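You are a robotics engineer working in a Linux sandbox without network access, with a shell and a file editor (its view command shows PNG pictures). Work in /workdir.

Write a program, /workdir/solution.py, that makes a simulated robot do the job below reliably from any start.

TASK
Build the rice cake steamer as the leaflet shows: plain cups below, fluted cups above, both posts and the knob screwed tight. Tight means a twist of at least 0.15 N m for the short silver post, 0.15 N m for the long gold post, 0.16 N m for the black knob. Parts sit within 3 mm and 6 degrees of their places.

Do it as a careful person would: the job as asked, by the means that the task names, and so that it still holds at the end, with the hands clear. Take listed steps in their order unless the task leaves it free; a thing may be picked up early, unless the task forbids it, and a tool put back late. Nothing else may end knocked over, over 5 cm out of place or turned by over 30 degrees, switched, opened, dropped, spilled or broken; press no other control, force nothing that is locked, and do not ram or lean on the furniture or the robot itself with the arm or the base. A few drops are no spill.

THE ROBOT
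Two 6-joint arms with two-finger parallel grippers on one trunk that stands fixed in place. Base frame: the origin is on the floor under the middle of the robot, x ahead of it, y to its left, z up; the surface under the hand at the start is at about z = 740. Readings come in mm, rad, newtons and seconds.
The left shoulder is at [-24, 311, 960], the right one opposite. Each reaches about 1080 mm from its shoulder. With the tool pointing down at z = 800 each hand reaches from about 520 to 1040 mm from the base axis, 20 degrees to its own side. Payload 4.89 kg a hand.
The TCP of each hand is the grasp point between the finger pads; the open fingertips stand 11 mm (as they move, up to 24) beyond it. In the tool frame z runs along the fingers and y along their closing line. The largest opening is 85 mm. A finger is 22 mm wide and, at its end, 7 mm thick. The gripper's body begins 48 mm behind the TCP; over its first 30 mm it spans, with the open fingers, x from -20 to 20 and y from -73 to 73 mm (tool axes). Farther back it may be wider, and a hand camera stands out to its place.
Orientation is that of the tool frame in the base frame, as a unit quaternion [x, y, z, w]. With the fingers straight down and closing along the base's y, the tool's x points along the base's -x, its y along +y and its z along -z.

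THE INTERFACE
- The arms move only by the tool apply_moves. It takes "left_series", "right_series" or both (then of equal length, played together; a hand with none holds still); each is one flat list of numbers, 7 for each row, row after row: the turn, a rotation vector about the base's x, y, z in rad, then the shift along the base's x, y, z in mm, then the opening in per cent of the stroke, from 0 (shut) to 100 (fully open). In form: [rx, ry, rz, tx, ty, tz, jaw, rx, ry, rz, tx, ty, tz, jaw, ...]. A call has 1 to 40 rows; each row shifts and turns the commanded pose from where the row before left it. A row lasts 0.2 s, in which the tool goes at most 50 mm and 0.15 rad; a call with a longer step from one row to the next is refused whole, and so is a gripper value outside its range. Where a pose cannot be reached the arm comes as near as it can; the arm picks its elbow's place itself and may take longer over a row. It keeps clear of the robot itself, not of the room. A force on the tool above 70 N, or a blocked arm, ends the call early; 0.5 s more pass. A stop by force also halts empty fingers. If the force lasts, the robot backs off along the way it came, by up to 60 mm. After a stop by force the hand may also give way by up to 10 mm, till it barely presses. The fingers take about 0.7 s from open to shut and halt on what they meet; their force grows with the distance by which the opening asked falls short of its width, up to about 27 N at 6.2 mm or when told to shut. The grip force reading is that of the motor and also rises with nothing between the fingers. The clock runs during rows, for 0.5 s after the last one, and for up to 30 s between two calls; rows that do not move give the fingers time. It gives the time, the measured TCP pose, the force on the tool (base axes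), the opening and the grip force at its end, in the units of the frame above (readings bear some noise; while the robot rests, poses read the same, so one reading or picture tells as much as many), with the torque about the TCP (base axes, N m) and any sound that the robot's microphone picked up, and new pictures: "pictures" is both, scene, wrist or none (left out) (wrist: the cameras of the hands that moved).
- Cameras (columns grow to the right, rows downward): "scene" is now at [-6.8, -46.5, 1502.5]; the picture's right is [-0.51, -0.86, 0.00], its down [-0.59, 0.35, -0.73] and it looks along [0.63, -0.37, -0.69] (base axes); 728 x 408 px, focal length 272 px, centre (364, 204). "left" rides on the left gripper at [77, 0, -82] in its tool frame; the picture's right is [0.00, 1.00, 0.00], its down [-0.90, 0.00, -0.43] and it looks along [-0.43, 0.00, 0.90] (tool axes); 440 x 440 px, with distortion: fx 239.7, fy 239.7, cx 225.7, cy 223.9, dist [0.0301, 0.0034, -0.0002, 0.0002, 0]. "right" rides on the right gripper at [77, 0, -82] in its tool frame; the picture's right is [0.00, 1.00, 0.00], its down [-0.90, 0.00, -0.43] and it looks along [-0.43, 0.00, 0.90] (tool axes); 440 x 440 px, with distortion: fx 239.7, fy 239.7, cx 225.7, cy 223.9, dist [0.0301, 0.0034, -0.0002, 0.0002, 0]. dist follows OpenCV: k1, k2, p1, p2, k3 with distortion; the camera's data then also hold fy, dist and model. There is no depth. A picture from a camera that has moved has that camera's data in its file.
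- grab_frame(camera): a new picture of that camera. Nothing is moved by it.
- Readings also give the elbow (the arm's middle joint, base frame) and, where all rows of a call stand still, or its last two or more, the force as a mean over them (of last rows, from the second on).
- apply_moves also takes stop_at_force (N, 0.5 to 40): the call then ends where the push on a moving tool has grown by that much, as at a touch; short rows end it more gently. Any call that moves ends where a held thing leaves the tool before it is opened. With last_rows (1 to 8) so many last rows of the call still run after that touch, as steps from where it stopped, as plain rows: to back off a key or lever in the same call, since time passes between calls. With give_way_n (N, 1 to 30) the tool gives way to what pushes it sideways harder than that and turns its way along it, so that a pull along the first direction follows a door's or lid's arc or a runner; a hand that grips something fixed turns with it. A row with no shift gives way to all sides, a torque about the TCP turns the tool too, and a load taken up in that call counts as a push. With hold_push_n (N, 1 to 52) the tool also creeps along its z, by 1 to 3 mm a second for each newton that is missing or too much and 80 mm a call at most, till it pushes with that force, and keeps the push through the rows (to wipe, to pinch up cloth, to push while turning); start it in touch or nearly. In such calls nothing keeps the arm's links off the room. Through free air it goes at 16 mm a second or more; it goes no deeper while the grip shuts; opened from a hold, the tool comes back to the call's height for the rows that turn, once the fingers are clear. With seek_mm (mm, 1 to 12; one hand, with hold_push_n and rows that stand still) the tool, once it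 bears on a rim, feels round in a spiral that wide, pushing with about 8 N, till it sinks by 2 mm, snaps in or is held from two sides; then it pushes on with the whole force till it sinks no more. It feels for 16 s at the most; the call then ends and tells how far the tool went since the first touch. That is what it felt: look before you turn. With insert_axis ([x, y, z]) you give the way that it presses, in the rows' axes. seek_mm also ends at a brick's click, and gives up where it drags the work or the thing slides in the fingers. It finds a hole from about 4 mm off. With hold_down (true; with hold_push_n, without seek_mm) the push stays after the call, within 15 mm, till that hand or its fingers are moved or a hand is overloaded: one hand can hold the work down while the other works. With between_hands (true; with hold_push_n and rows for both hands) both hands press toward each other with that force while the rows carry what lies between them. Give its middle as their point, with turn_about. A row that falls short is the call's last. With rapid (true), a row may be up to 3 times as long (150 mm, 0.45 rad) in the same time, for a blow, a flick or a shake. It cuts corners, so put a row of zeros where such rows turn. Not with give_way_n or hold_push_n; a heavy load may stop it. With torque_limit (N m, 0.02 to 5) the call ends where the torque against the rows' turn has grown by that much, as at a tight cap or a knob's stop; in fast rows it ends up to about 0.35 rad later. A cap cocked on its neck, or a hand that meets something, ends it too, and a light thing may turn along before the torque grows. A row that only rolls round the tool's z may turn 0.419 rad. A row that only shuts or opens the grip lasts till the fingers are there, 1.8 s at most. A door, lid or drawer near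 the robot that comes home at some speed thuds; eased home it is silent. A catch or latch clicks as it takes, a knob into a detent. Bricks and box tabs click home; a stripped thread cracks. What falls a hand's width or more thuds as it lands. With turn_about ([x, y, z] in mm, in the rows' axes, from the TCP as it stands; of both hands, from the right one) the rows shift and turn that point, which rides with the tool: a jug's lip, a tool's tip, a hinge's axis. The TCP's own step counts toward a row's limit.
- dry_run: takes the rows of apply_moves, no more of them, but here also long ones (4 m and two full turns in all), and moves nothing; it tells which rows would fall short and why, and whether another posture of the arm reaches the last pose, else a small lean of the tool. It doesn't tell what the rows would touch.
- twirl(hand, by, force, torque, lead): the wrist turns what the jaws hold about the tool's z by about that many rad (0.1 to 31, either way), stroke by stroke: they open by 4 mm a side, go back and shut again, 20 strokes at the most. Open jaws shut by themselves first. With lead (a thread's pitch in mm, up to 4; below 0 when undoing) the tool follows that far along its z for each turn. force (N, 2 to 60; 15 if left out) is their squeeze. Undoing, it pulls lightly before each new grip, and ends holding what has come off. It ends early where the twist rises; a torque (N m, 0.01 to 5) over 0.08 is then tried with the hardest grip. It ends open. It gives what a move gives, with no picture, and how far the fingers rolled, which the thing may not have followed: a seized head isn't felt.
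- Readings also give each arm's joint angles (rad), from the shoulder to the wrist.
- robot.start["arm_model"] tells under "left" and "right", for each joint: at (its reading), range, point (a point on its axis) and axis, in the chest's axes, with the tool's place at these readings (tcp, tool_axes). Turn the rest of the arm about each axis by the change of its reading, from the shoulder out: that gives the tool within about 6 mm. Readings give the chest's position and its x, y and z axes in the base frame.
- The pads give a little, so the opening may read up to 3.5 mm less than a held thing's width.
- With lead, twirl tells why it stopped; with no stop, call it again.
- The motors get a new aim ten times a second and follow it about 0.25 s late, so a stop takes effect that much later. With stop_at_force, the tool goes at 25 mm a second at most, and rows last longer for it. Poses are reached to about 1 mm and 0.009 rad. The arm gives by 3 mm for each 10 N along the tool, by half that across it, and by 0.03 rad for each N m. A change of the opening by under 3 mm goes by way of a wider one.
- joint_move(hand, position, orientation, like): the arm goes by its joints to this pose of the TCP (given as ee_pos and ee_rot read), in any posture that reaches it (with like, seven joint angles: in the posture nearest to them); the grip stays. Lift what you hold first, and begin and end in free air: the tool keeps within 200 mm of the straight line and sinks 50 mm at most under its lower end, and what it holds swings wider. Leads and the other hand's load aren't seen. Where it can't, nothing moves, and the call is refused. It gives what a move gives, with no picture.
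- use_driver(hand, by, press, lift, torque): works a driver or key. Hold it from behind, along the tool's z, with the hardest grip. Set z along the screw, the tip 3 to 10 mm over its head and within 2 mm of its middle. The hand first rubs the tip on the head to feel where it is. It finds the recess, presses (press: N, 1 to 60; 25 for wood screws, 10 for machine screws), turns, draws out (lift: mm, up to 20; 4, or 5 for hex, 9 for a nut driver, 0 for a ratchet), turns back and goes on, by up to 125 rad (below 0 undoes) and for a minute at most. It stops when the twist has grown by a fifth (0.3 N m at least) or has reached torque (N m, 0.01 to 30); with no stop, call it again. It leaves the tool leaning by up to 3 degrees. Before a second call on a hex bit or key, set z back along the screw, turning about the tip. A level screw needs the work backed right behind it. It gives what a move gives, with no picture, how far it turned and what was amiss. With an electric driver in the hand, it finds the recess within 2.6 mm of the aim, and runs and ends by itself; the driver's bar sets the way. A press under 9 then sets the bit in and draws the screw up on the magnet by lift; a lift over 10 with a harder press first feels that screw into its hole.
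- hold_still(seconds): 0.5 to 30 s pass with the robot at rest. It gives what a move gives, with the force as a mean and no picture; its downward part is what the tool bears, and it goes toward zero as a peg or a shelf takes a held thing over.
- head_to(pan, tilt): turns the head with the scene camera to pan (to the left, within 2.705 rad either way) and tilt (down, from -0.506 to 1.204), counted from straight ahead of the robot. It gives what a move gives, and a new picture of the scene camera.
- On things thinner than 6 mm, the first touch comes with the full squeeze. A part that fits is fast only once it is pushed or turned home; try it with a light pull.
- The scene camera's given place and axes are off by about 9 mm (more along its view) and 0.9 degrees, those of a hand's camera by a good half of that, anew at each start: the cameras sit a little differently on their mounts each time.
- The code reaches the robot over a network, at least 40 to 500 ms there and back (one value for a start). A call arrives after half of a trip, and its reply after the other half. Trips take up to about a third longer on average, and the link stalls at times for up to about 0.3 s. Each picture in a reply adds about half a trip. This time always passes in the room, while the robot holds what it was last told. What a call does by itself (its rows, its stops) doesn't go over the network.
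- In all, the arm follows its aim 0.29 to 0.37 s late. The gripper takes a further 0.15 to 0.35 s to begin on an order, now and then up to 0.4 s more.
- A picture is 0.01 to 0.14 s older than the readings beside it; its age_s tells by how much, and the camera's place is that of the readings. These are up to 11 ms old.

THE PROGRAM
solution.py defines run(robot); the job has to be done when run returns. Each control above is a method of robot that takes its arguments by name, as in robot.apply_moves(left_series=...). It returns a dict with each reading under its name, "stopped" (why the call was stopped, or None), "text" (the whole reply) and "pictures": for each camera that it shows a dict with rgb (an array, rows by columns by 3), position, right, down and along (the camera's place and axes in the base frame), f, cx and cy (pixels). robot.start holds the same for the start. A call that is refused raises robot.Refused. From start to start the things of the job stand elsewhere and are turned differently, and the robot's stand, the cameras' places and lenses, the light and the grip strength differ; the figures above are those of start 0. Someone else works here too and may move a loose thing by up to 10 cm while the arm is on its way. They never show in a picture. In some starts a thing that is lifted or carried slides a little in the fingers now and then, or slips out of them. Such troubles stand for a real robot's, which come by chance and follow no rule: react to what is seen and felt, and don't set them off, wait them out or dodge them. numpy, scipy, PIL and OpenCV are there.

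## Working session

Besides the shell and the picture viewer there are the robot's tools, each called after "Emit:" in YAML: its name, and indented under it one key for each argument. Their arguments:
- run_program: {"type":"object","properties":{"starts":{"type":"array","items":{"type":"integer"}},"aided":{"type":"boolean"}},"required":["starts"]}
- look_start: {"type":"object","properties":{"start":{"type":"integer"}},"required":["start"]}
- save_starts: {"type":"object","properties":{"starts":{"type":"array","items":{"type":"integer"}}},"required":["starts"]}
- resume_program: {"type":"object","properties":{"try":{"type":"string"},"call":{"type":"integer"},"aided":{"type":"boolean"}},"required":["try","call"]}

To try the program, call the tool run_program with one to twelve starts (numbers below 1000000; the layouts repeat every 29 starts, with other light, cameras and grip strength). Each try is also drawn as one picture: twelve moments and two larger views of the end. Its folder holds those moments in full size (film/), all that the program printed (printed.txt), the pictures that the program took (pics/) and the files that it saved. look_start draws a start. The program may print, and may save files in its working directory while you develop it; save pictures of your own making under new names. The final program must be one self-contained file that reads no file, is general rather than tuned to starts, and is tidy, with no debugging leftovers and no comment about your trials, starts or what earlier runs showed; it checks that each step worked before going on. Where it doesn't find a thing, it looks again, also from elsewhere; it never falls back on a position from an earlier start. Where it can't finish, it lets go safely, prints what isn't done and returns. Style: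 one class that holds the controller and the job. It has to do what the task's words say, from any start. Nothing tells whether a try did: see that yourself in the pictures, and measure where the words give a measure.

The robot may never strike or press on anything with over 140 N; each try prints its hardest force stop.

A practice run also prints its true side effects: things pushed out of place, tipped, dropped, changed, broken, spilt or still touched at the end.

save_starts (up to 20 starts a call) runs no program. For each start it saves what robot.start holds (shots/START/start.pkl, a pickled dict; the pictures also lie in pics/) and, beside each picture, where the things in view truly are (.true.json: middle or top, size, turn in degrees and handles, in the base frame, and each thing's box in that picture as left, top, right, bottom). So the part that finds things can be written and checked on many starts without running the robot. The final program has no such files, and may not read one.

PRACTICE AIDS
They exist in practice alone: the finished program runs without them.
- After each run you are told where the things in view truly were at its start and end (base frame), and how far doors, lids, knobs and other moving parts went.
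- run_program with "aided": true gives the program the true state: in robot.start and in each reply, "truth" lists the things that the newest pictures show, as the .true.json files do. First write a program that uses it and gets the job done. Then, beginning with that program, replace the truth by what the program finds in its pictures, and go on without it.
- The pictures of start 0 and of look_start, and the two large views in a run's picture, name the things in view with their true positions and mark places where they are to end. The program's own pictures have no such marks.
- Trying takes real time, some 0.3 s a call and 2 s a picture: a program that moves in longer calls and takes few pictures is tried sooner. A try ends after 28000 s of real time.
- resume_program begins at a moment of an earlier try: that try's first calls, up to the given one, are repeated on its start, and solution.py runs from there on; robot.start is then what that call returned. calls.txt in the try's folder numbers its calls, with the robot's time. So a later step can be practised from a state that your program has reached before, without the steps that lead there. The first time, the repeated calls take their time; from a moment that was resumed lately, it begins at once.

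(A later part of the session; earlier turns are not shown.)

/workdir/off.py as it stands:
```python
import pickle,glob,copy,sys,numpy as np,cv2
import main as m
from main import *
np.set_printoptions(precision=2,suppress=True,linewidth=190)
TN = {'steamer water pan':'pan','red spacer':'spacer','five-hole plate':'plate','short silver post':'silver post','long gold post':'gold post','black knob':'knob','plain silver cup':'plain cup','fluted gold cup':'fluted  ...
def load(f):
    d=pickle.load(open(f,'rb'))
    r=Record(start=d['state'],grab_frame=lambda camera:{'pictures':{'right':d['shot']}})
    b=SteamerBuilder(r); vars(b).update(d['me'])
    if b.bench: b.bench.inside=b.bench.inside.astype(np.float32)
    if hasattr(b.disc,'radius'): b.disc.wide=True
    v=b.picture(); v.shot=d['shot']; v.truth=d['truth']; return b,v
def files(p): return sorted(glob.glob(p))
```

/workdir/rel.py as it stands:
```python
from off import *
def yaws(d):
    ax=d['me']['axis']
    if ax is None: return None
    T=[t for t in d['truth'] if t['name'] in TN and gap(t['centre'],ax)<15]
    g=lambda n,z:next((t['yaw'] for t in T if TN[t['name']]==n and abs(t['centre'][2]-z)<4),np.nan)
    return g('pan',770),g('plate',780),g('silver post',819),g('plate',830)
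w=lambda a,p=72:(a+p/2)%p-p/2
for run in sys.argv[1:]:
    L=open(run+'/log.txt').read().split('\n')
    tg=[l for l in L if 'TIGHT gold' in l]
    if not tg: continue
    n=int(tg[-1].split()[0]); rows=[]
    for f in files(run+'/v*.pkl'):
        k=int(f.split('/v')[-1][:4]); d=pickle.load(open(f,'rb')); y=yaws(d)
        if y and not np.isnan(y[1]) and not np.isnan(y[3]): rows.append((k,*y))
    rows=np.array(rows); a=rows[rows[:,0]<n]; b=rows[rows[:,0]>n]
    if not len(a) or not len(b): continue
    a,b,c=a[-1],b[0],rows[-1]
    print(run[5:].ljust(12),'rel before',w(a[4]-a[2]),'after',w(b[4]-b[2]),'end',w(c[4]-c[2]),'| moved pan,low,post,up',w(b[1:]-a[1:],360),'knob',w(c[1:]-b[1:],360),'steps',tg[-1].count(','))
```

Emit:
run_program:
  starts: [32,34,35,36,43,44,45,46,47,48,51,53]
  aided: true

```text
start 32: the program ran to its end; ended at 897 s after 434 calls; force stops 0; side effects: none; picture: runs/031_start32/film.png
truly, at the start (base frame, mm): steamer water pan middle [772.0, -481.0, 770.0], turned -144.0 degrees; red spacer middle [694.0, -376.0, 752.0], turned 13.0 degrees; five-hole plate middle [933.0, -346.0, 748.0], turned -135.0 degrees; plain silver cup middle [571.0, -365.0, 753.0], turned 121.0 degrees; plain silver cup middle [720.0, -326.0, 753.0], turned -130.0 degrees; plain silver cup middle [469.0, -467.0, 753.0], turned 24.0 degrees; plain silver cup middle [367.0, -490.0, 753.0], turned 110.0 degrees; plain silver cup middle [346.0, -600.0, 753.0], turned 75.0 degrees; five-hole plate middle [866.0, -129.0, 748.0], turned 59.0 degrees; fluted gold cup middle [676.0, -268.0, 753.0], turned 19.0 degrees; fluted gold cup middle [609.0, -437.0, 753.0], turned 153.0 degrees; fluted gold cup middle [434.0, -714.0, 753.0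], turned 12.0 degrees; fluted gold cup middle [480.0, -576.0, 753.0], turned -140.0 degrees; fluted gold cup middle [530.0, -749.0, 753.0], turned -58.0 degrees; cone drip cover middle [626.0, -633.0, 759.0], turned 135.0 degrees; short silver post middle [750.0, -218.0, 771.0], turned -72.0 degrees
truly, at the end (base frame, mm): steamer water pan middle [766.0, -476.0, 770.0], turned -151.0 degrees; red spacer middle [766.0, -476.0, 760.0], turned 57.0 degrees; five-hole plate middle [765.0, -476.0, 830.0], turned -162.0 degrees; plain silver cup middle [722.0, -505.0, 775.0], turned -133.0 degrees; plain silver cup middle [725.0, -444.0, 775.0], turned -137.0 degrees; five-hole plate middle [766.0, -477.0, 780.0], turned 51.0 degrees; fluted gold cup middle [724.0, -507.0, 825.0], turned 88.0 degrees; fluted gold cup middle [723.0, -446.0, 823.0], turned -65.0 degrees; cone drip cover middle [766.0, -476.0, 879.0], turned 128.0 degrees; short silver post middle [766.0, -476.0, 819.0], turned -94.0 degrees; black knob middle [766.0, -476.0, 910.0], turned -101.0 degrees; leaflet middle [928.0, -623.0, 873.0], turned -135.0 degrees
truly, parts that move: mailer left front ear turns from 90 (shut) to 0 (open) degrees: -0 at the start, -0 to -0 on the way, -0 at the end; mailer left outer wall turns from 90 (shut) to 0 (open) degrees: -0 at the start, -0 to -0 on the way, -0 at the end
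The steamer is built.

start 34: the program ran to its end; ended at 968 s after 439 calls; force stops 0; side effects: none; picture: runs/031_start34/film.png
truly, at the start (base frame, mm): steamer water pan middle [783.0, -478.0, 770.0], turned -132.0 degrees; red spacer middle [802.0, -303.0, 752.0], turned 55.0 degrees; five-hole plate middle [939.0, -318.0, 748.0], turned -134.0 degrees; plain silver cup middle [578.0, -342.0, 753.0], turned 174.0 degrees; plain silver cup middle [526.0, -421.0, 753.0], turned 146.0 degrees; plain silver cup middle [389.0, -613.0, 753.0], turned 135.0 degrees; plain silver cup middle [585.0, -480.0, 753.0], turned -38.0 degrees; plain silver cup middle [425.0, -534.0, 753.0], turned 173.0 degrees; five-hole plate middle [865.0, -106.0, 748.0], turned -50.0 degrees; fluted gold cup middle [636.0, -425.0, 753.0], turned 115.0 degrees; fluted gold cup middle [467.0, -592.0, 753.0], turned 134.0 degrees; fluted gold cup middle [683.0, -361.0, 753.0], turned 176.0 degrees; fluted gold cup middle [479.0, -784.0, 753.0], turned -85.0 degrees; fluted gold cup middle [539.0, -530.0, 753.0], turned 133.0 degrees; cone drip cover middle [595.0, -653.0, 759.0], turned 138.0 degrees; short silver post middle [715.0, -190.0, 771.0], turned -23.0 degrees
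truly, at the end (base frame, mm): steamer water pan middle [781.0, -480.0, 770.0], turned -139.0 degrees; red spacer middle [781.0, -480.0, 760.0], turned 87.0 degrees; five-hole plate middle [781.0, -479.0, 830.0], turned -135.0 degrees; plain silver cup middle [771.0, -429.0, 773.0], turned 131.0 degrees; plain silver cup middle [730.0, -473.0, 775.0], turned -55.0 degrees; five-hole plate middle [781.0, -480.0, 780.0], turned -61.0 degrees; fluted gold cup middle [758.0, -526.0, 825.0], turned 10.0 degrees; fluted gold cup middle [729.0, -471.0, 823.0], turned -159.0 degrees; fluted gold cup middle [773.0, -428.0, 824.0], turned -136.0 degrees; cone drip cover middle [781.0, -480.0, 879.0], turned 125.0 degrees; short silver post middle [781.0, -480.0, 819.0], turned -45.0 degrees; long gold post middle [781.0, -480.0, 874.0], turned 119.0 degrees; black knob middle [781.0, -480.0, 910.0], turned -7.0 degrees; leaflet middle [928.0, -623.0, 873.0], turned -135.0 degrees
The steamer is built.

start 35: the program ran to its end; ended at 927 s after 442 calls; force stops 0; side effects: none; picture: runs/031_start35/film.png
truly, at the start (base frame, mm): steamer water pan middle [771.0, -478.0, 770.0], turned -134.0 degrees; red spacer middle [769.0, -304.0, 752.0], turned 152.0 degrees; five-hole plate middle [933.0, -346.0, 748.0], turned -135.0 degrees; plain silver cup middle [650.0, -284.0, 753.0], turned 148.0 degrees; plain silver cup middle [561.0, -387.0, 753.0], turned 141.0 degrees; plain silver cup middle [479.0, -450.0, 753.0], turned 170.0 degrees; plain silver cup middle [403.0, -527.0, 753.0], turned 165.0 degrees; plain silver cup middle [321.0, -608.0, 753.0], turned -92.0 degrees; five-hole plate middle [844.0, -149.0, 748.0], turned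 -58.0 degrees; fluted gold cup middle [628.0, -442.0, 753.0], turned 135.0 degrees; fluted gold cup middle [531.0, -726.0, 753.0], turned -143.0 degrees; fluted gold cup middle [546.0, -499.0, 753.0], turned -43.0 degrees; fluted gold cup middle [503.0, -554.0, 753.0], turned -163.0 degrees; fluted gold cup middle [437.0, -644.0, 753.0], turned -93.0 degrees; cone drip cover middle [626.0, -633.0, 759.0], turned 135.0 degrees; short silver post middle [716.0, -193.0, 771.0], turned 124.0 degrees
truly, at the end (base frame, mm): steamer water pan middle [771.0, -484.0, 770.0], turned -143.0 degrees; red spacer middle [770.0, -484.0, 760.0], turned 149.0 degrees; five-hole plate middle [772.0, -484.0, 830.0], turned -141.0 degrees; plain silver cup middle [720.0, -474.0, 773.0], turned 169.0 degrees; plain silver cup middle [765.0, -433.0, 774.0], turned 91.0 degrees; five-hole plate middle [771.0, -484.0, 780.0], turned -65.0 degrees; fluted gold cup middle [722.0, -470.0, 825.0], turned -122.0 degrees; fluted gold cup middle [770.0, -432.0, 825.0], turned -161.0 degrees; cone drip cover middle [771.0, -484.0, 879.0], turned 124.0 degrees; short silver post middle [771.0, -484.0, 819.0], turned 98.0 degrees; long gold post middle [771.0, -484.0, 874.0], turned 93.0 degrees; black knob middle [771.0, -484.0, 910.0], turned 119.0 degrees; leaflet middle [928.0, -623.0, 873.0], turned -135.0 degrees
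The steamer is built.

start 36: the program ran to its end; ended at 957 s after 433 calls; force stops 0; side effects: none; picture: runs/031_start36/film.png
truly, at the start (base frame, mm): steamer water pan middle [774.0, -478.0, 770.0], turned -140.0 degrees; five-hole plate middle [933.0, -346.0, 748.0], turned -135.0 degrees; plain silver cup middle [659.0, -273.0, 753.0], turned 50.0 degrees; plain silver cup middle [536.0, -395.0, 753.0], turned -28.0 degrees; plain silver cup middle [444.0, -493.0, 753.0], turned 142.0 degrees; plain silver cup middle [444.0, -618.0, 753.0], turned 128.0 degrees; plain silver cup middle [332.0, -628.0, 753.0], turned 38.0 degrees; five-hole plate middle [853.0, -145.0, 748.0], turned 140.0 degrees; fluted gold cup middle [619.0, -413.0, 753.0], turned 124.0 degrees; fluted gold cup middle [576.0, -488.0, 753.0], turned 148.0 degrees; fluted gold cup middle [377.0, -715.0, 753.0], turned 49.0 degrees; fluted gold cup middle [504.0, -550.0, 753.0], turned -40.0 degrees; fluted gold cup middle [483.0, -731.0, 753.0], turned -101.0 degrees; cone drip cover middle [629.0, -617.0, 759.0], turned 134.0 degrees; short silver post middle [811.0, -268.0, 771.0], turned 104.0 degrees; long gold post middle [678.0, -209.0, 776.0], turned 49.0 degrees
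truly, at the end (base frame, mm): steamer water pan middle [774.0, -477.0, 770.0], turned -147.0 degrees; five-hole plate middle [774.0, -478.0, 830.0], turned -153.0 degrees; plain silver cup middle [728.0, -452.0, 773.0], turned 91.0 degrees; plain silver cup middle [736.0, -512.0, 773.0], turned 43.0 degrees; plain silver cup middle [784.0, -426.0, 775.0], turned 56.0 degrees; five-hole plate middle [774.0, -477.0, 780.0], turned 133.0 degrees; fluted gold cup middle [737.0, -514.0, 824.0], turned -161.0 degrees; fluted gold cup middle [797.0, -524.0, 823.0], turned 117.0 degrees; fluted gold cup middle [728.0, -454.0, 825.0], turned -96.0 degrees; cone drip cover middle [774.0, -477.0, 879.0], turned 127.0 degrees; short silver post middle [774.0, -477.0, 819.0], turned 82.0 degrees; long gold post middle [774.0, -477.0, 874.0], turned 15.0 degrees; black knob middle [774.0, -477.0, 910.0], turned 104.0 degrees; leaflet middle [928.0, -623.0, 873.0], turned -135.0 degrees
truly, parts that move: mailer left inner wall turns from 90 (shut) to 0 (open) degrees: -0 at the start, -0 to -0 on the way, -0 at the end
The steamer is built.

start 43: the program ran to its end; ended at 924 s after 443 calls; force stops 0; side effects: none; picture: runs/031_start43/film.png
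truly, at the start (base frame, mm): steamer water pan middle [780.0, -468.0, 770.0], turned -136.0 degrees; red spacer middle [800.0, -316.0, 752.0], turned -103.0 degrees; five-hole plate middle [953.0, -320.0, 748.0], turned -136.0 degrees; plain silver cup middle [571.0, -356.0, 753.0], turned -44.0 degrees; plain silver cup middle [523.0, -410.0, 753.0], turned 121.0 degrees; plain silver cup middle [449.0, -480.0, 753.0], turned 155.0 degrees; plain silver cup middle [320.0, -626.0, 753.0], turned 123.0 degrees; plain silver cup middle [376.0, -536.0, 753.0], turned -172.0 degrees; five-hole plate middle [862.0, -104.0, 748.0], turned -17.0 degrees; fluted gold cup middle [660.0, -276.0, 753.0], turned -25.0 degrees; fluted gold cup middle [575.0, -481.0, 753.0], turned -147.0 degrees; fluted gold cup middle [524.0, -780.0, 753.0], turned 77.0 degrees; fluted gold cup middle [487.0, -554.0, 753.0], turned 167.0 degrees; fluted gold cup middle [411.0, -694.0, 753.0], turned -150.0 degrees; cone drip cover middle [626.0, -633.0, 759.0], turned 135.0 degrees; short silver post middle [748.0, -201.0, 771.0], turned -25.0 degrees
truly, at the end (base frame, mm): steamer water pan middle [785.0, -471.0, 770.0], turned -137.0 degrees; five-hole plate middle [786.0, -471.0, 830.0], turned -154.0 degrees; plain silver cup middle [740.0, -446.0, 775.0], turned -42.0 degrees; plain silver cup middle [747.0, -506.0, 773.0], turned 163.0 degrees; plain silver cup middle [795.0, -420.0, 775.0], turned 116.0 degrees; five-hole plate middle [785.0, -471.0, 780.0], turned -11.0 degrees; fluted gold cup middle [749.0, -507.0, 824.0], turned 47.0 degrees; fluted gold cup middle [740.0, -447.0, 825.0], turned 80.0 degrees; cone drip cover middle [786.0, -471.0, 879.0], turned 128.0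 degrees; short silver post middle [785.0, -471.0, 819.0], turned -41.0 degrees; long gold post middle [785.0, -471.0, 874.0], turned 71.0 degrees; black knob middle [785.0, -471.0, 910.0], turned -175.0 degrees; leaflet middle [928.0, -623.0, 873.0], turned -135.0 degrees
truly, parts that move: mailer left inner wall turns from 90 (shut) to 0 (open) degrees: -0 at the start, -0 to -0 on the way, -0 at the end
The steamer is built.

start 44: the program ran to its end; ended at 915 s after 454 calls; force stops 0; side effects: none; picture: runs/031_start44/film.png
truly, at the start (base frame, mm): steamer water pan middle [771.0, -478.0, 770.0], turned -136.0 degrees; red spacer middle [743.0, -307.0, 752.0], turned 8.0 degrees; five-hole plate middle [933.0, -346.0, 748.0], turned -135.0 degrees; plain silver cup middle [526.0, -539.0, 753.0], turned -9.0 degrees; plain silver cup middle [520.0, -419.0, 753.0], turned 143.0 degrees; plain silver cup middle [438.0, -578.0, 753.0], turned -139.0 degrees; plain silver cup middle [530.0, -820.0, 753.0], turned -69.0 degrees; plain silver cup middle [346.0, -566.0, 753.0], turned -65.0 degrees; five-hole plate middle [884.0, -156.0, 748.0], turned -110.0 degrees; fluted gold cup middle [636.0, -430.0, 753.0], turned 130.0 degrees; fluted gold cup middle [577.0, -465.0, 753.0], turned 139.0 degrees; fluted gold cup middle [457.0, -494.0, 753.0], turned 89.0 degrees; fluted gold cup middle [293.0, -625.0, 753.0], turned -64.0 degrees; fluted gold cup middle [470.0, -725.0, 753.0], turned 120.0 degrees; cone drip cover middle [626.0, -644.0, 759.0], turned 137.0 degrees; short silver post middle [686.0, -241.0, 771.0], turned 162.0 degrees
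truly, at the end (base frame, mm): steamer water pan middle [774.0, -478.0, 770.0], turned -140.0 degrees; five-hole plate middle [775.0, -478.0, 830.0], turned -176.0 degrees; plain silver cup middle [741.0, -438.0, 774.0], turned -25.0 degrees; plain silver cup middle [777.0, -530.0, 773.0], turned 93.0 degrees; plain silver cup middle [725.0, -497.0, 775.0], turned -15.0 degrees; five-hole plate middle [774.0, -478.0, 780.0], turned -105.0 degrees; fluted gold cup middle [727.0, -498.0, 825.0], turned -175.0 degrees; fluted gold cup middle [741.0, -439.0, 823.0], turned 100.0 degrees; cone drip cover middle [774.0, -478.0, 879.0], turned 120.0 degrees; long gold post middle [774.0, -478.0, 874.0], turned -34.0 degrees; black knob middle [774.0, -478.0, 910.0], turned -128.0 degrees; leaflet middle [911.0, -640.0, 873.0], turned -134.0 degrees
The steamer is built.

start 45: the program ran to its end; ended at 928 s after 457 calls; force stops 0; side effects: none; picture: runs/031_start45/film.png
truly, at the start (base frame, mm): steamer water pan middle [782.0, -470.0, 770.0], turned -133.0 degrees; red spacer middle [669.0, -377.0, 752.0], turned 18.0 degrees; five-hole plate middle [932.0, -340.0, 748.0], turned -129.0 degrees; plain silver cup middle [795.0, -289.0, 753.0], turned -94.0 degrees; plain silver cup middle [716.0, -320.0, 753.0], turned -53.0 degrees; plain silver cup middle [509.0, -435.0, 753.0], turned -172.0 degrees; plain silver cup middle [488.0, -556.0, 753.0], turned -39.0 degrees; plain silver cup middle [338.0, -596.0, 753.0], turned 171.0 degrees; five-hole plate middle [868.0, -145.0, 748.0], turned -136.0 degrees; fluted gold cup middle [620.0, -401.0, 753.0], turned 135.0 degrees; fluted gold cup middle [582.0, -474.0, 753.0],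 turned 151.0 degrees; fluted gold cup middle [406.0, -529.0, 753.0], turned 164.0 degrees; fluted gold cup middle [475.0, -709.0, 753.0], turned 119.0 degrees; fluted gold cup middle [422.0, -641.0, 753.0], turned -171.0 degrees; cone drip cover middle [622.0, -616.0, 759.0], turned 133.0 degrees; short silver post middle [746.0, -208.0, 771.0], turned -63.0 degrees
truly, at the end (base frame, mm): steamer water pan middle [788.0, -470.0, 770.0], turned -140.0 degrees; red spacer middle [788.0, -470.0, 760.0], turned -23.0 degrees; five-hole plate middle [788.0, -469.0, 830.0], turned -148.0 degrees; plain silver cup middle [741.0, -448.0, 773.0], turned -85.0 degrees; plain silver cup middle [752.0, -508.0, 775.0], turned 31.0 degrees; plain silver cup middle [813.0, -515.0, 775.0], turned 155.0 degrees; plain silver cup middle [794.0, -418.0, 774.0], turned -102.0 degrees; five-hole plate middle [788.0, -470.0, 780.0], turned -151.0 degrees; fluted gold cup middle [740.0, -450.0, 824.0], turned 134.0 degrees; fluted gold cup middle [755.0, -509.0, 823.0], turned -130.0 degrees; cone drip cover middle [788.0, -469.0, 879.0], turned 123.0 degrees; short silver post middle [788.0, -470.0, 819.0], turned -143.0 degrees; long gold post middle [788.0, -470.0, 874.0], turned 109.0 degrees; black knob middle [788.0, -470.0, 910.0], turned 123.0 degrees; leaflet middle [987.0, -567.0, 873.0], turned -134.0 degrees
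truly, parts that move: mailer left inner wall turns from 90 (shut) to 0 (open) degrees: -0 at the start, -0 to -0 on the way, -0 at the end
The steamer is built.

start 46: the program ran to its end; ended at 1050 s after 498 calls; force stops 0; side effects: none; picture: runs/031_start46/film.png
truly, at the start (base frame, mm): steamer water pan middle [788.0, -464.0, 770.0], turned -139.0 degrees; red spacer middle [702.0, -216.0, 752.0], turned -51.0 degrees; five-hole plate middle [933.0, -346.0, 748.0], turned -135.0 degrees; plain silver cup middle [526.0, -427.0, 753.0], turned 139.0 degrees; plain silver cup middle [637.0, -314.0, 753.0], turned 97.0 degrees; plain silver cup middle [427.0, -514.0, 753.0], turned 152.0 degrees; plain silver cup middle [410.0, -617.0, 753.0], turned -104.0 degrees; plain silver cup middle [326.0, -588.0, 753.0], turned -144.0 degrees; five-hole plate middle [876.0, -117.0, 748.0], turned 89.0 degrees; fluted gold cup middle [617.0, -409.0, 753.0], turned 132.0 degrees; fluted gold cup middle [568.0, -361.0, 753.0], turned 164.0 degrees; fluted gold cup middle [500.0, -557.0, 753.0], turned 139.0 degrees; fluted gold cup middle [344.0, -681.0, 753.0], turned -53.0 degrees; fluted gold cup middle [493.0, -701.0, 753.0], turned 118.0 degrees; cone drip cover middle [628.0, -625.0, 759.0], turned 127.0 degrees; short silver post middle [686.0, -261.0, 771.0], turned 52.0 degrees
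truly, at the end (base frame, mm): steamer water pan middle [792.0, -471.0, 770.0], turned -142.0 degrees; red spacer middle [792.0, -471.0, 760.0], turned 2.0 degrees; five-hole plate middle [792.0, -471.0, 830.0], turned -145.0 degrees; plain silver cup middle [741.0, -461.0, 775.0], turned 117.0 degrees; plain silver cup middle [786.0, -419.0, 774.0], turned -146.0 degrees; five-hole plate middle [792.0, -471.0, 780.0], turned 79.0 degrees; fluted gold cup middle [743.0, -454.0, 825.0], turned 145.0 degrees; fluted gold cup middle [761.0, -512.0, 825.0], turned -112.0 degrees; cone drip cover middle [792.0, -470.0, 879.0], turned 120.0 degrees; long gold post middle [792.0, -471.0, 874.0], turned -72.0 degrees; black knob middle [792.0, -471.0, 910.0], turned -55.0 degrees; leaflet middle [928.0, -623.0, 873.0], turned -135.0 degrees
truly, parts that move: mailer left inner wall turns from 90 (shut) to 0 (open) degrees: -0 at the start, -0 to -0 on the way, -0 at the end; mailer left wall top turns from 90 (shut) to 0 (open) degrees: -0 at the start, -0 to -0 on the way, -0 at the end
Setback: the silver post has shifted in the fingers.
The steamer is built.

start 47: the program ran to its end; ended at 1118 s after 514 calls; force stops 0; side effects: none; picture: runs/031_start47/film.png
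truly, at the start (base frame, mm): steamer water pan middle [767.0, -463.0, 770.0], turned -135.0 degrees; red spacer middle [632.0, -310.0, 752.0], turned 106.0 degrees; five-hole plate middle [933.0, -346.0, 748.0], turned -135.0 degrees; plain silver cup middle [570.0, -363.0, 753.0], turned -149.0 degrees; plain silver cup middle [585.0, -477.0, 753.0], turned -55.0 degrees; plain silver cup middle [451.0, -443.0, 753.0], turned -12.0 degrees; plain silver cup middle [414.0, -547.0, 753.0], turned 136.0 degrees; plain silver cup middle [339.0, -609.0, 753.0], turned -89.0 degrees; five-hole plate middle [860.0, -108.0, 748.0], turned 173.0 degrees; fluted gold cup middle [632.0, -420.0, 753.0], turned 135.0 degrees; fluted gold cup middle [511.0, -567.0, 753.0], turned -176.0 degrees; fluted gold cup middle [551.0, -799.0, 753.0], turned -42.0 degrees; fluted gold cup middle [440.0, -656.0, 753.0], turned -38.0 degrees; fluted gold cup middle [512.0, -721.0, 753.0], turned 83.0 degrees; cone drip cover middle [627.0, -636.0, 759.0], turned 136.0 degrees; short silver post middle [717.0, -242.0, 771.0], turned 85.0 degrees
truly, at the end (base frame, mm): steamer water pan middle [770.0, -462.0, 770.0], turned -135.0 degrees; red spacer middle [769.0, -462.0, 760.0], turned 105.0 degrees; five-hole plate middle [770.0, -461.0, 830.0], turned -113.0 degrees; plain silver cup middle [718.0, -470.0, 774.0], turned -146.0 degrees; plain silver cup middle [745.0, -415.0, 773.0], turned -123.0 degrees; five-hole plate middle [769.0, -462.0, 780.0], turned 171.0 degrees; fluted gold cup middle [744.0, -416.0, 825.0], turned -72.0 degrees; fluted gold cup middle [720.0, -472.0, 824.0], turned 68.0 degrees; cone drip cover middle [770.0, -461.0, 879.0], turned 127.0 degrees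; short silver post middle [770.0, -462.0, 819.0], turned 70.0 degrees; black knob middle [770.0, -462.0, 910.0], turned -105.0 degrees; leaflet middle [937.0, -617.0, 873.0], turned -134.0 degrees
truly, parts that move: mailer lid turns from 90 (shut) to 0 (open) degrees: -0 at the start, -0 to -0 on the way, -0 at the end; mailer tuck flap turns from 90 (shut) to 0 (open) degrees: -0 at the start, -0 to -0 on the way, -0 at the end
Setback: the fluted cup has shifted in the fingers.
Setback: the fluted cup has shifted in the fingers.
The steamer is built.

start 48: the program ran to its end; ended at 1112 s after 486 calls; force stops 0; side effects: none; picture: runs/031_start48/film.png
truly, at the start (base frame, mm): steamer water pan middle [767.0, -460.0, 770.0], turned 132.0 degrees; red spacer middle [789.0, -285.0, 752.0], turned 138.0 degrees; five-hole plate middle [925.0, -352.0, 748.0], turned -134.0 degrees; plain silver cup middle [589.0, -485.0, 753.0], turned -142.0 degrees; plain silver cup middle [451.0, -505.0, 753.0], turned -50.0 degrees; plain silver cup middle [535.0, -422.0, 753.0], turned -165.0 degrees; plain silver cup middle [428.0, -701.0, 753.0], turned 174.0 degrees; plain silver cup middle [310.0, -585.0, 753.0], turned -151.0 degrees; five-hole plate middle [832.0, -121.0, 748.0], turned 164.0 degrees; fluted gold cup middle [661.0, -230.0, 753.0], turned -134.0 degrees; fluted gold cup middle [738.0, -247.0, 753.0], turned 34.0 degrees; fluted gold cup middle [498.0, -554.0, 753.0], turned 53.0 degrees; fluted gold cup middle [537.0, -737.0, 753.0], turned 135.0 degrees; fluted gold cup middle [441.0, -598.0, 753.0], turned -164.0 degrees; cone drip cover middle [628.0, -629.0, 759.0], turned 134.0 degrees; short silver post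 middle [1011.0, -198.0, 771.0], turned -5.0 degrees
truly, at the end (base frame, mm): steamer water pan middle [779.0, -461.0, 770.0], turned 120.0 degrees; red spacer middle [779.0, -461.0, 760.0], turned 124.0 degrees; five-hole plate middle [780.0, -460.0, 830.0], turned -130.0 degrees; plain silver cup middle [727.0, -458.0, 774.0], turned -119.0 degrees; plain silver cup middle [766.0, -410.0, 773.0], turned 135.0 degrees; five-hole plate middle [779.0, -461.0, 780.0], turned 159.0 degrees; fluted gold cup middle [761.0, -509.0, 825.0], turned 144.0 degrees; fluted gold cup middle [728.0, -457.0, 824.0], turned 61.0 degrees; fluted gold cup middle [767.0, -410.0, 825.0], turned 90.0 degrees; cone drip cover middle [779.0, -460.0, 879.0], turned 122.0 degrees; short silver post middle [779.0, -461.0, 819.0], turned -29.0 degrees; long gold post middle [779.0, -461.0, 874.0], turned 31.0 degrees; black knob middle [779.0, -461.0, 910.0], turned -11.0 degrees; leaflet middle [928.0, -623.0, 873.0], turned -135.0 degrees
The steamer is built.

start 51: the program ran to its end; ended at 1811 s after 680 calls; force stops 0; side effects: none; picture: runs/031_start51/film.png
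truly, at the start (base frame, mm): steamer water pan middle [765.0, -487.0, 770.0], turned -133.0 degrees; red spacer middle [722.0, -225.0, 752.0], turned 155.0 degrees; five-hole plate middle [933.0, -346.0, 748.0], turned -135.0 degrees; plain silver cup middle [624.0, -345.0, 753.0], turned -137.0 degrees; plain silver cup middle [496.0, -442.0, 753.0], turned -102.0 degrees; plain silver cup middle [313.0, -624.0, 753.0], turned 164.0 degrees; plain silver cup middle [427.0, -504.0, 753.0], turned 84.0 degrees; plain silver cup middle [380.0, -710.0, 753.0], turned 125.0 degrees; five-hole plate middle [865.0, -142.0, 748.0], turned -51.0 degrees; fluted gold cup middle [555.0, -368.0, 753.0], turned -45.0 degrees; fluted gold cup middle [583.0, -465.0, 753.0], turned 148.0 degrees; fluted gold cup middle [509.0, -542.0, 753.0], turned 164.0 degrees; fluted gold cup middle [362.0, -561.0, 753.0], turned -2.0 degrees; fluted gold cup middle [453.0, -590.0, 753.0], turned -32.0 degrees; cone drip cover middle [620.0, -626.0, 759.0], turned 130.0 degrees; short silver post middle [745.0, -329.0, 771.0], turned -1.0 degrees
truly, at the end (base frame, mm): steamer water pan middle [752.0, -481.0, 770.0], turned -134.0 degrees; red spacer middle [752.0, -481.0, 760.0], turned 152.0 degrees; five-hole plate middle [751.0, -481.0, 830.0], turned -160.0 degrees; plain silver cup middle [709.0, -452.0, 775.0], turned -140.0 degrees; plain silver cup middle [711.0, -513.0, 775.0], turned -29.0 degrees; plain silver cup middle [766.0, -432.0, 773.0], turned 44.0 degrees; five-hole plate middle [752.0, -481.0, 780.0], turned -16.0 degrees; fluted gold cup middle [710.0, -513.0, 825.0], turned 28.0 degrees; fluted gold cup middle [708.0, -452.0, 825.0], turned -171.0 degrees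; cone drip cover middle [752.0, -481.0, 879.0], turned 130.0 degrees; short silver post middle [752.0, -481.0, 819.0], turned -44.0 degrees; long gold post middle [752.0, -481.0, 874.0], turned -171.0 degrees; black knob middle [752.0, -481.0, 910.0], turned -116.0 degrees; leaflet middle [928.0, -623.0, 873.0], turned -135.0 degrees
Setback: the plate does not go down on the rod.
Setback: the plate slipped out of the fingers.
Setback: the fluted cup has shifted in the fingers.
Setback: the knob does not go down on the rod.
Setback: the knob has missed its thread.
Setback: the knob does not go down on the rod.
The steamer is built.

start 53: the program ran to its end; ended at 1114 s after 470 calls; force stops 0; side effects: none; picture: runs/031_start53/film.png
truly, at the start (base frame, mm): steamer water pan middle [783.0, -464.0, 770.0], turned -141.0 degrees; red spacer middle [722.0, -248.0, 752.0], turned -54.0 degrees; five-hole plate middle [933.0, -346.0, 748.0], turned -135.0 degrees; plain silver cup middle [459.0, -585.0, 753.0], turned 47.0 degrees; plain silver cup middle [526.0, -410.0, 753.0], turned 130.0 degrees; plain silver cup middle [479.0, -464.0, 753.0], turned 169.0 degrees; plain silver cup middle [469.0, -724.0, 753.0], turned 79.0 degrees; plain silver cup middle [410.0, -521.0, 753.0], turned 153.0 degrees; five-hole plate middle [884.0, -156.0, 748.0], turned -110.0 degrees; fluted gold cup middle [594.0, -336.0, 753.0], turned -28.0 degrees; fluted gold cup middle [519.0, -543.0, 753.0], turned 51.0 degrees; fluted gold cup middle [670.0, -274.0, 753.0], turned 122.0 degrees; fluted gold cup middle [334.0, -599.0, 753.0], turned 109.0 degrees; fluted gold cup middle [373.0, -683.0, 753.0], turned -176.0 degrees; cone drip cover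 middle [623.0, -628.0, 759.0], turned 134.0 degrees; short silver post middle [699.0, -352.0, 771.0], turned 109.0 degrees
truly, at the end (base frame, mm): steamer water pan middle [783.0, -463.0, 770.0], turned -144.0 degrees; five-hole plate middle [783.0, -463.0, 830.0], turned -171.0 degrees; plain silver cup middle [735.0, -483.0, 775.0], turned -179.0 degrees; plain silver cup middle [748.0, -424.0, 775.0], turned 59.0 degrees; five-hole plate middle [782.0, -463.0, 780.0], turned -103.0 degrees; fluted gold cup middle [790.0, -514.0, 823.0], turned -81.0 degrees; fluted gold cup middle [736.0, -486.0, 823.0], turned 177.0 degrees; fluted gold cup middle [746.0, -426.0, 825.0], turned 154.0 degrees; cone drip cover middle [783.0, -463.0, 879.0], turned 127.0 degrees; short silver post middle [783.0, -463.0, 819.0], turned 147.0 degrees; long gold post middle [783.0, -463.0, 874.0], turned -45.0 degrees; black knob middle [783.0, -463.0, 910.0], turned 168.0 degrees; leaflet middle [928.0, -623.0, 873.0], turned -135.0 degrees
Setback: the fluted cup has shifted in the fingers.
The steamer is built.
```

```bash
cd /workdir && python verify.py runs/031_start* && python rel.py runs/031_start* | cut -c1-140 && python show.py runs/031_start51 | sed 's/| [0-9]* press [-0-9.]* //g' | cut -c1-4200
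```

```text
031_start32 10 cups off<= 1.2 dz -2.0 0.0 tilt<= 1.0 pan(770,0)spac(760,0)plat(780,0)silv(819,0)plat(830,0)gold(874,0)cove(879,0)knob(910,0)
031_start34 10 cups off<= 0.9 dz -2.0 0.0 tilt<= 2.0 pan(770,0)spac(760,0)plat(780,0)silv(819,0)plat(830,0)gold(874,0)cove(879,0)
031_start35 10 cups off<= 1.1 dz -2.0 0.0 tilt<= 1.0 pan(770,0)spac(760,0)plat(780,0)silv(819,0)plat(830,0)gold(874,0)cove(879,0)
031_start36 10 cups off<= 0.8 dz -2.0 0.0 tilt<= 1.0 pan(770,0)spac(760,0)plat(780,0)silv(819,0)plat(830,0)gold(874,0)cove(879,0)knob(910,0)
031_start43 10 cups off<= 1.3 dz -2.0 0.0 tilt<= 1.0 pan(770,0)spac(760,0)plat(780,0)silv(819,0)plat(830,0)gold(874,0)cove(879,0)knob(910,0)
031_start44 10 cups off<= 1.0 dz -2.0 0.0 tilt<= 1.0 pan(770,0)spac(760,0)plat(780,0)silv(819,0)plat(830,0)gold(874,0)cove(879,0)knob(910,0)
031_start45 10 cups off<= 0.8 dz -2.0 0.0 tilt<= 1.0 pan(770,0)spac(760,0)plat(780,0)silv(819,0)plat(830,0)gold(874,0)cove(879,0)knob(910,0)
031_start46 10 cups off<= 0.7 dz -2.0 0.0 tilt<= 1.0 pan(770,0)spac(760,0)plat(780,0)silv(819,0)plat(830,0)gold(874,0)cove(879,0)knob(910,0)
031_start47 10 cups off<= 1.2 dz -2.0 0.0 tilt<= 1.0 pan(770,0)spac(760,0)plat(780,0)silv(819,0)plat(830,0)gold(874,0)cove(879,0)knob(910,0)
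031_start48 10 cups off<= 0.9 dz -2.0 0.0 tilt<= 1.0 pan(770,0)spac(760,0)plat(780,0)silv(819,0)plat(830,0)gold(874,0)cove(879,0)knob(910,0)
031_start51 10 cups off<= 0.8 dz -2.0 0.0 tilt<= 1.0 pan(770,0)spac(760,0)plat(780,0)silv(819,0)plat(830,0)gold(874,0)cove(879,0)knob(910,0)
031_start53 10 cups off<= 1.2 dz -2.0 0.0 tilt<= 1.0 pan(770,0)spac(760,0)plat(780,0)silv(819,0)plat(830,0)cove(879,0)
031_start32  rel before 7.0 after 5.0 end 3.0 | moved pan,low,post,up [-1. -1. -2. -3.] knob [-3. -3. -4. -5.] steps 8
031_start34  rel before 7.0 after 3.0 end -2.0 | moved pan,low,post,up [-2. -2. -5. -6.] knob [-2. -2. -5. -7.] steps 8
031_start35  rel before 7.0 after -1.0 end -4.0 | moved pan,low,post,up [ -3.  -2.  -9. -10.] knob [-3. -3. -5. -6.] steps 11
031_start36  rel before 7.0 after 4.0 end 2.0 | moved pan,low,post,up [-2. -2. -4. -5.] knob [-3. -3. -4. -5.] steps 11
031_start43  rel before 7.0 after 3.0 end 1.0 | moved pan,low,post,up [-1.  0. -2. -4.] knob [ 0. -1. -2. -3.] steps 9
031_start44  rel before 7.0 after 3.0 end 1.0 | moved pan,low,post,up [-2. -1. -4. -5.] knob [-1. -2. -3. -4.] steps 12
031_start45  rel before 9.0 after 7.0 end 3.0 | moved pan,low,post,up [-1. -1. -2. -3.] knob [-3. -2. -4. -6.] steps 9
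031_start46  rel before -2.0 after -6.0 end -8.0 | moved pan,low,post,up [-1. -2. -4. -6.] knob [-1. -1. -3. -3.] steps 11
031_start47  rel before 8.0 after 6.0 end 4.0 | moved pan,low,post,up [ 0.  0. -2. -2.] knob [ 1.  0. -1. -2.] steps 6
031_start48  rel before 7.0 after 0.0 end -1.0 | moved pan,low,post,up [ -9.  -9. -13. -16.] knob [-1. -1. -2. -2.] steps 27
031_start51  rel before 7.0 after 2.0 end 0.0 | moved pan,low,post,up [-1. -2. -5. -7.] knob [-2. -1. -2. -3.] steps 17
031_start53  rel before 8.0 after 5.0 end 4.0 | moved pan,low,post,up [-1.  0. -2. -3.] knob [-1. -2. -2. -3.] steps 9
== runs/031_start51
23 calib True 740.24 [ 0.4 -0.3  9. ] [-14.7  -7.1  -2.5] | 23 chart 18 | 36 lower spacer 38.30 | #38 seek [0.3, -1.6, -38.0] | 42 fit find_stack 1.00 d 2.05 grow 0.17 err [0.3 0.3] | 53 lower plate 20.60 | 55 lower plate 6.90 | #57 seek [-2.6, 5.2, -0.9] | #59 seek [0.3, 0.1, -0.7] | 59 WITHDRAW | 61 ASIDE plate 0.00 | 66 at [ 836. -176.] | 68 fit find_stack 1.00 d 7.00 grow 0.03 err [ 1.  -0.1] | #76 t=212.7 move<travel rows=15  p=[784.q7=0.419 ['stopped in row 12 (right hand): the held thing left the tool; the commanded pose is now the measured one'] | 76 WITHDRAW | 80 FALLEN plate heaped 0.43 0.00 [ 878.2 -304. ] true [933.0, -346.0, 748.0] 0 | 82 FALLEN plate heaped 0.81 0.00 [ 822.7 -249.6] true [822.0, -247.0, 750.0] 1 | 84 FALLEN plate heaped 0.85 0.00 [ 821.8 -247. ] true [822.0, -247.0, 750.0] 1 | 91 fit measure 0.52 d 0.46 grow 0.67 | 97 lower plate 12.60 | #99 seek [-1.0, -0.2, -14.1] | 114 lower silver post -0.10 | 152 TIGHT silver post 25.86 z -4.14 [4, 4, 8, 14, 15, 17, 19, 13, 13, 14, 9, 9, 9, 7, 17, 21, 25] | 156 holes -2.28 0.72 | 215 lower plain cup 1.40 | 262 lower plate 28.80 | #264 seek [-3.0, 1.5, -29.0] | 268 holes -10.28 0.47 | 287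 lower gold post -0.20 | 326 TIGHT gold post 25.90 z -2.54 [6, 5, 10, 7, 12, 12, 13, 16, 19, 20, 16, 17, 16, 17, 14, 15, 19, 26] | 330 holes -7.33 0.33 | 401 fit check_hold 0.78 d 2.56 grow 0.00 fluted cup tilt 5.36 true 4.95 | 401 WITHDRAW | 403 ASIDE fluted cup 0.00 | 408 at [ 604. -456.] | 471 lower cover 0.10 | 482 ASIDE knob -0.50 | 488 at [ 608. -452.] | 501 lower knob 12.11 | #503 seek [-0.7, 0.3, -5.8] | #505 seek [-5.2, -1.6, -0.2] | #507 seek [-0.1, 0.3, -0.2] | 507 WITHDRAW | 509 ASIDE knob -0.00 | 514 at [ 620. -532.] | 516 FALLEN knob upturned 0.87 0.00 [ 619.3 -532.7] true [620.0, -533.0, 752.0] 0 | 516 PLAN 0.26 0.61 13.61 | 521 ASIDE knob -0.96 | 528 at [ 596. -600.] | 531 FALLEN knob lying 0.86 180.60 [ 590.4 -597.2] true [592.0, -597.0, 755.0] 90 | 531 PLAN 0.01 0.61 13.61 | 536 ASIDE knob -0.96 | 542 at [ 528. -616.] | 542 WITHDRAW | 546 fit find_stack 0.97 d 6.21 grow 0.12 err [0.8 0.7] | 557 lower knob 2.20 | 561 NOT TIGHT knob 2.56 z 4.56 [] | 562 WITHDRAW | 564 ASIDE knob 0.00 | 569 at [ 608. -456.] | 571 fit find_stack 0.94 d 8.30 grow 0.15 err [1.2 0. ] | 588 measure knob [ 600.4 -455.5] err [ 0.6 -1.6] | 594 lower knob 5.40 | #596 seek [0.3, 0.5, -11.0] | 596 WITHDRAW | 598 ASIDE knob 0.00 | 603 at [ 736. -312.] | 605 FALLEN knob lying 0.85 96.60 [ 726.9 -309.9] | 605 PLAN -1.46 0.61 13.61 | 610 ASIDE knob -0.96 | 615 at [ 696. -252.] | 615 WITHDRAW | 619 fit find_stack 1.00 d 12.24 grow 0.23 err [0.5 0.2] | 630 lower knob 4.70 | 673 TIGHT knob 38.15 z -1.04 [5, 5, 10, 10, 13, 8, 10, 8, 9, 11, 15, 17, 25] | 675 WITHDRAW
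  end #679 t=1810.2 move<tra
```

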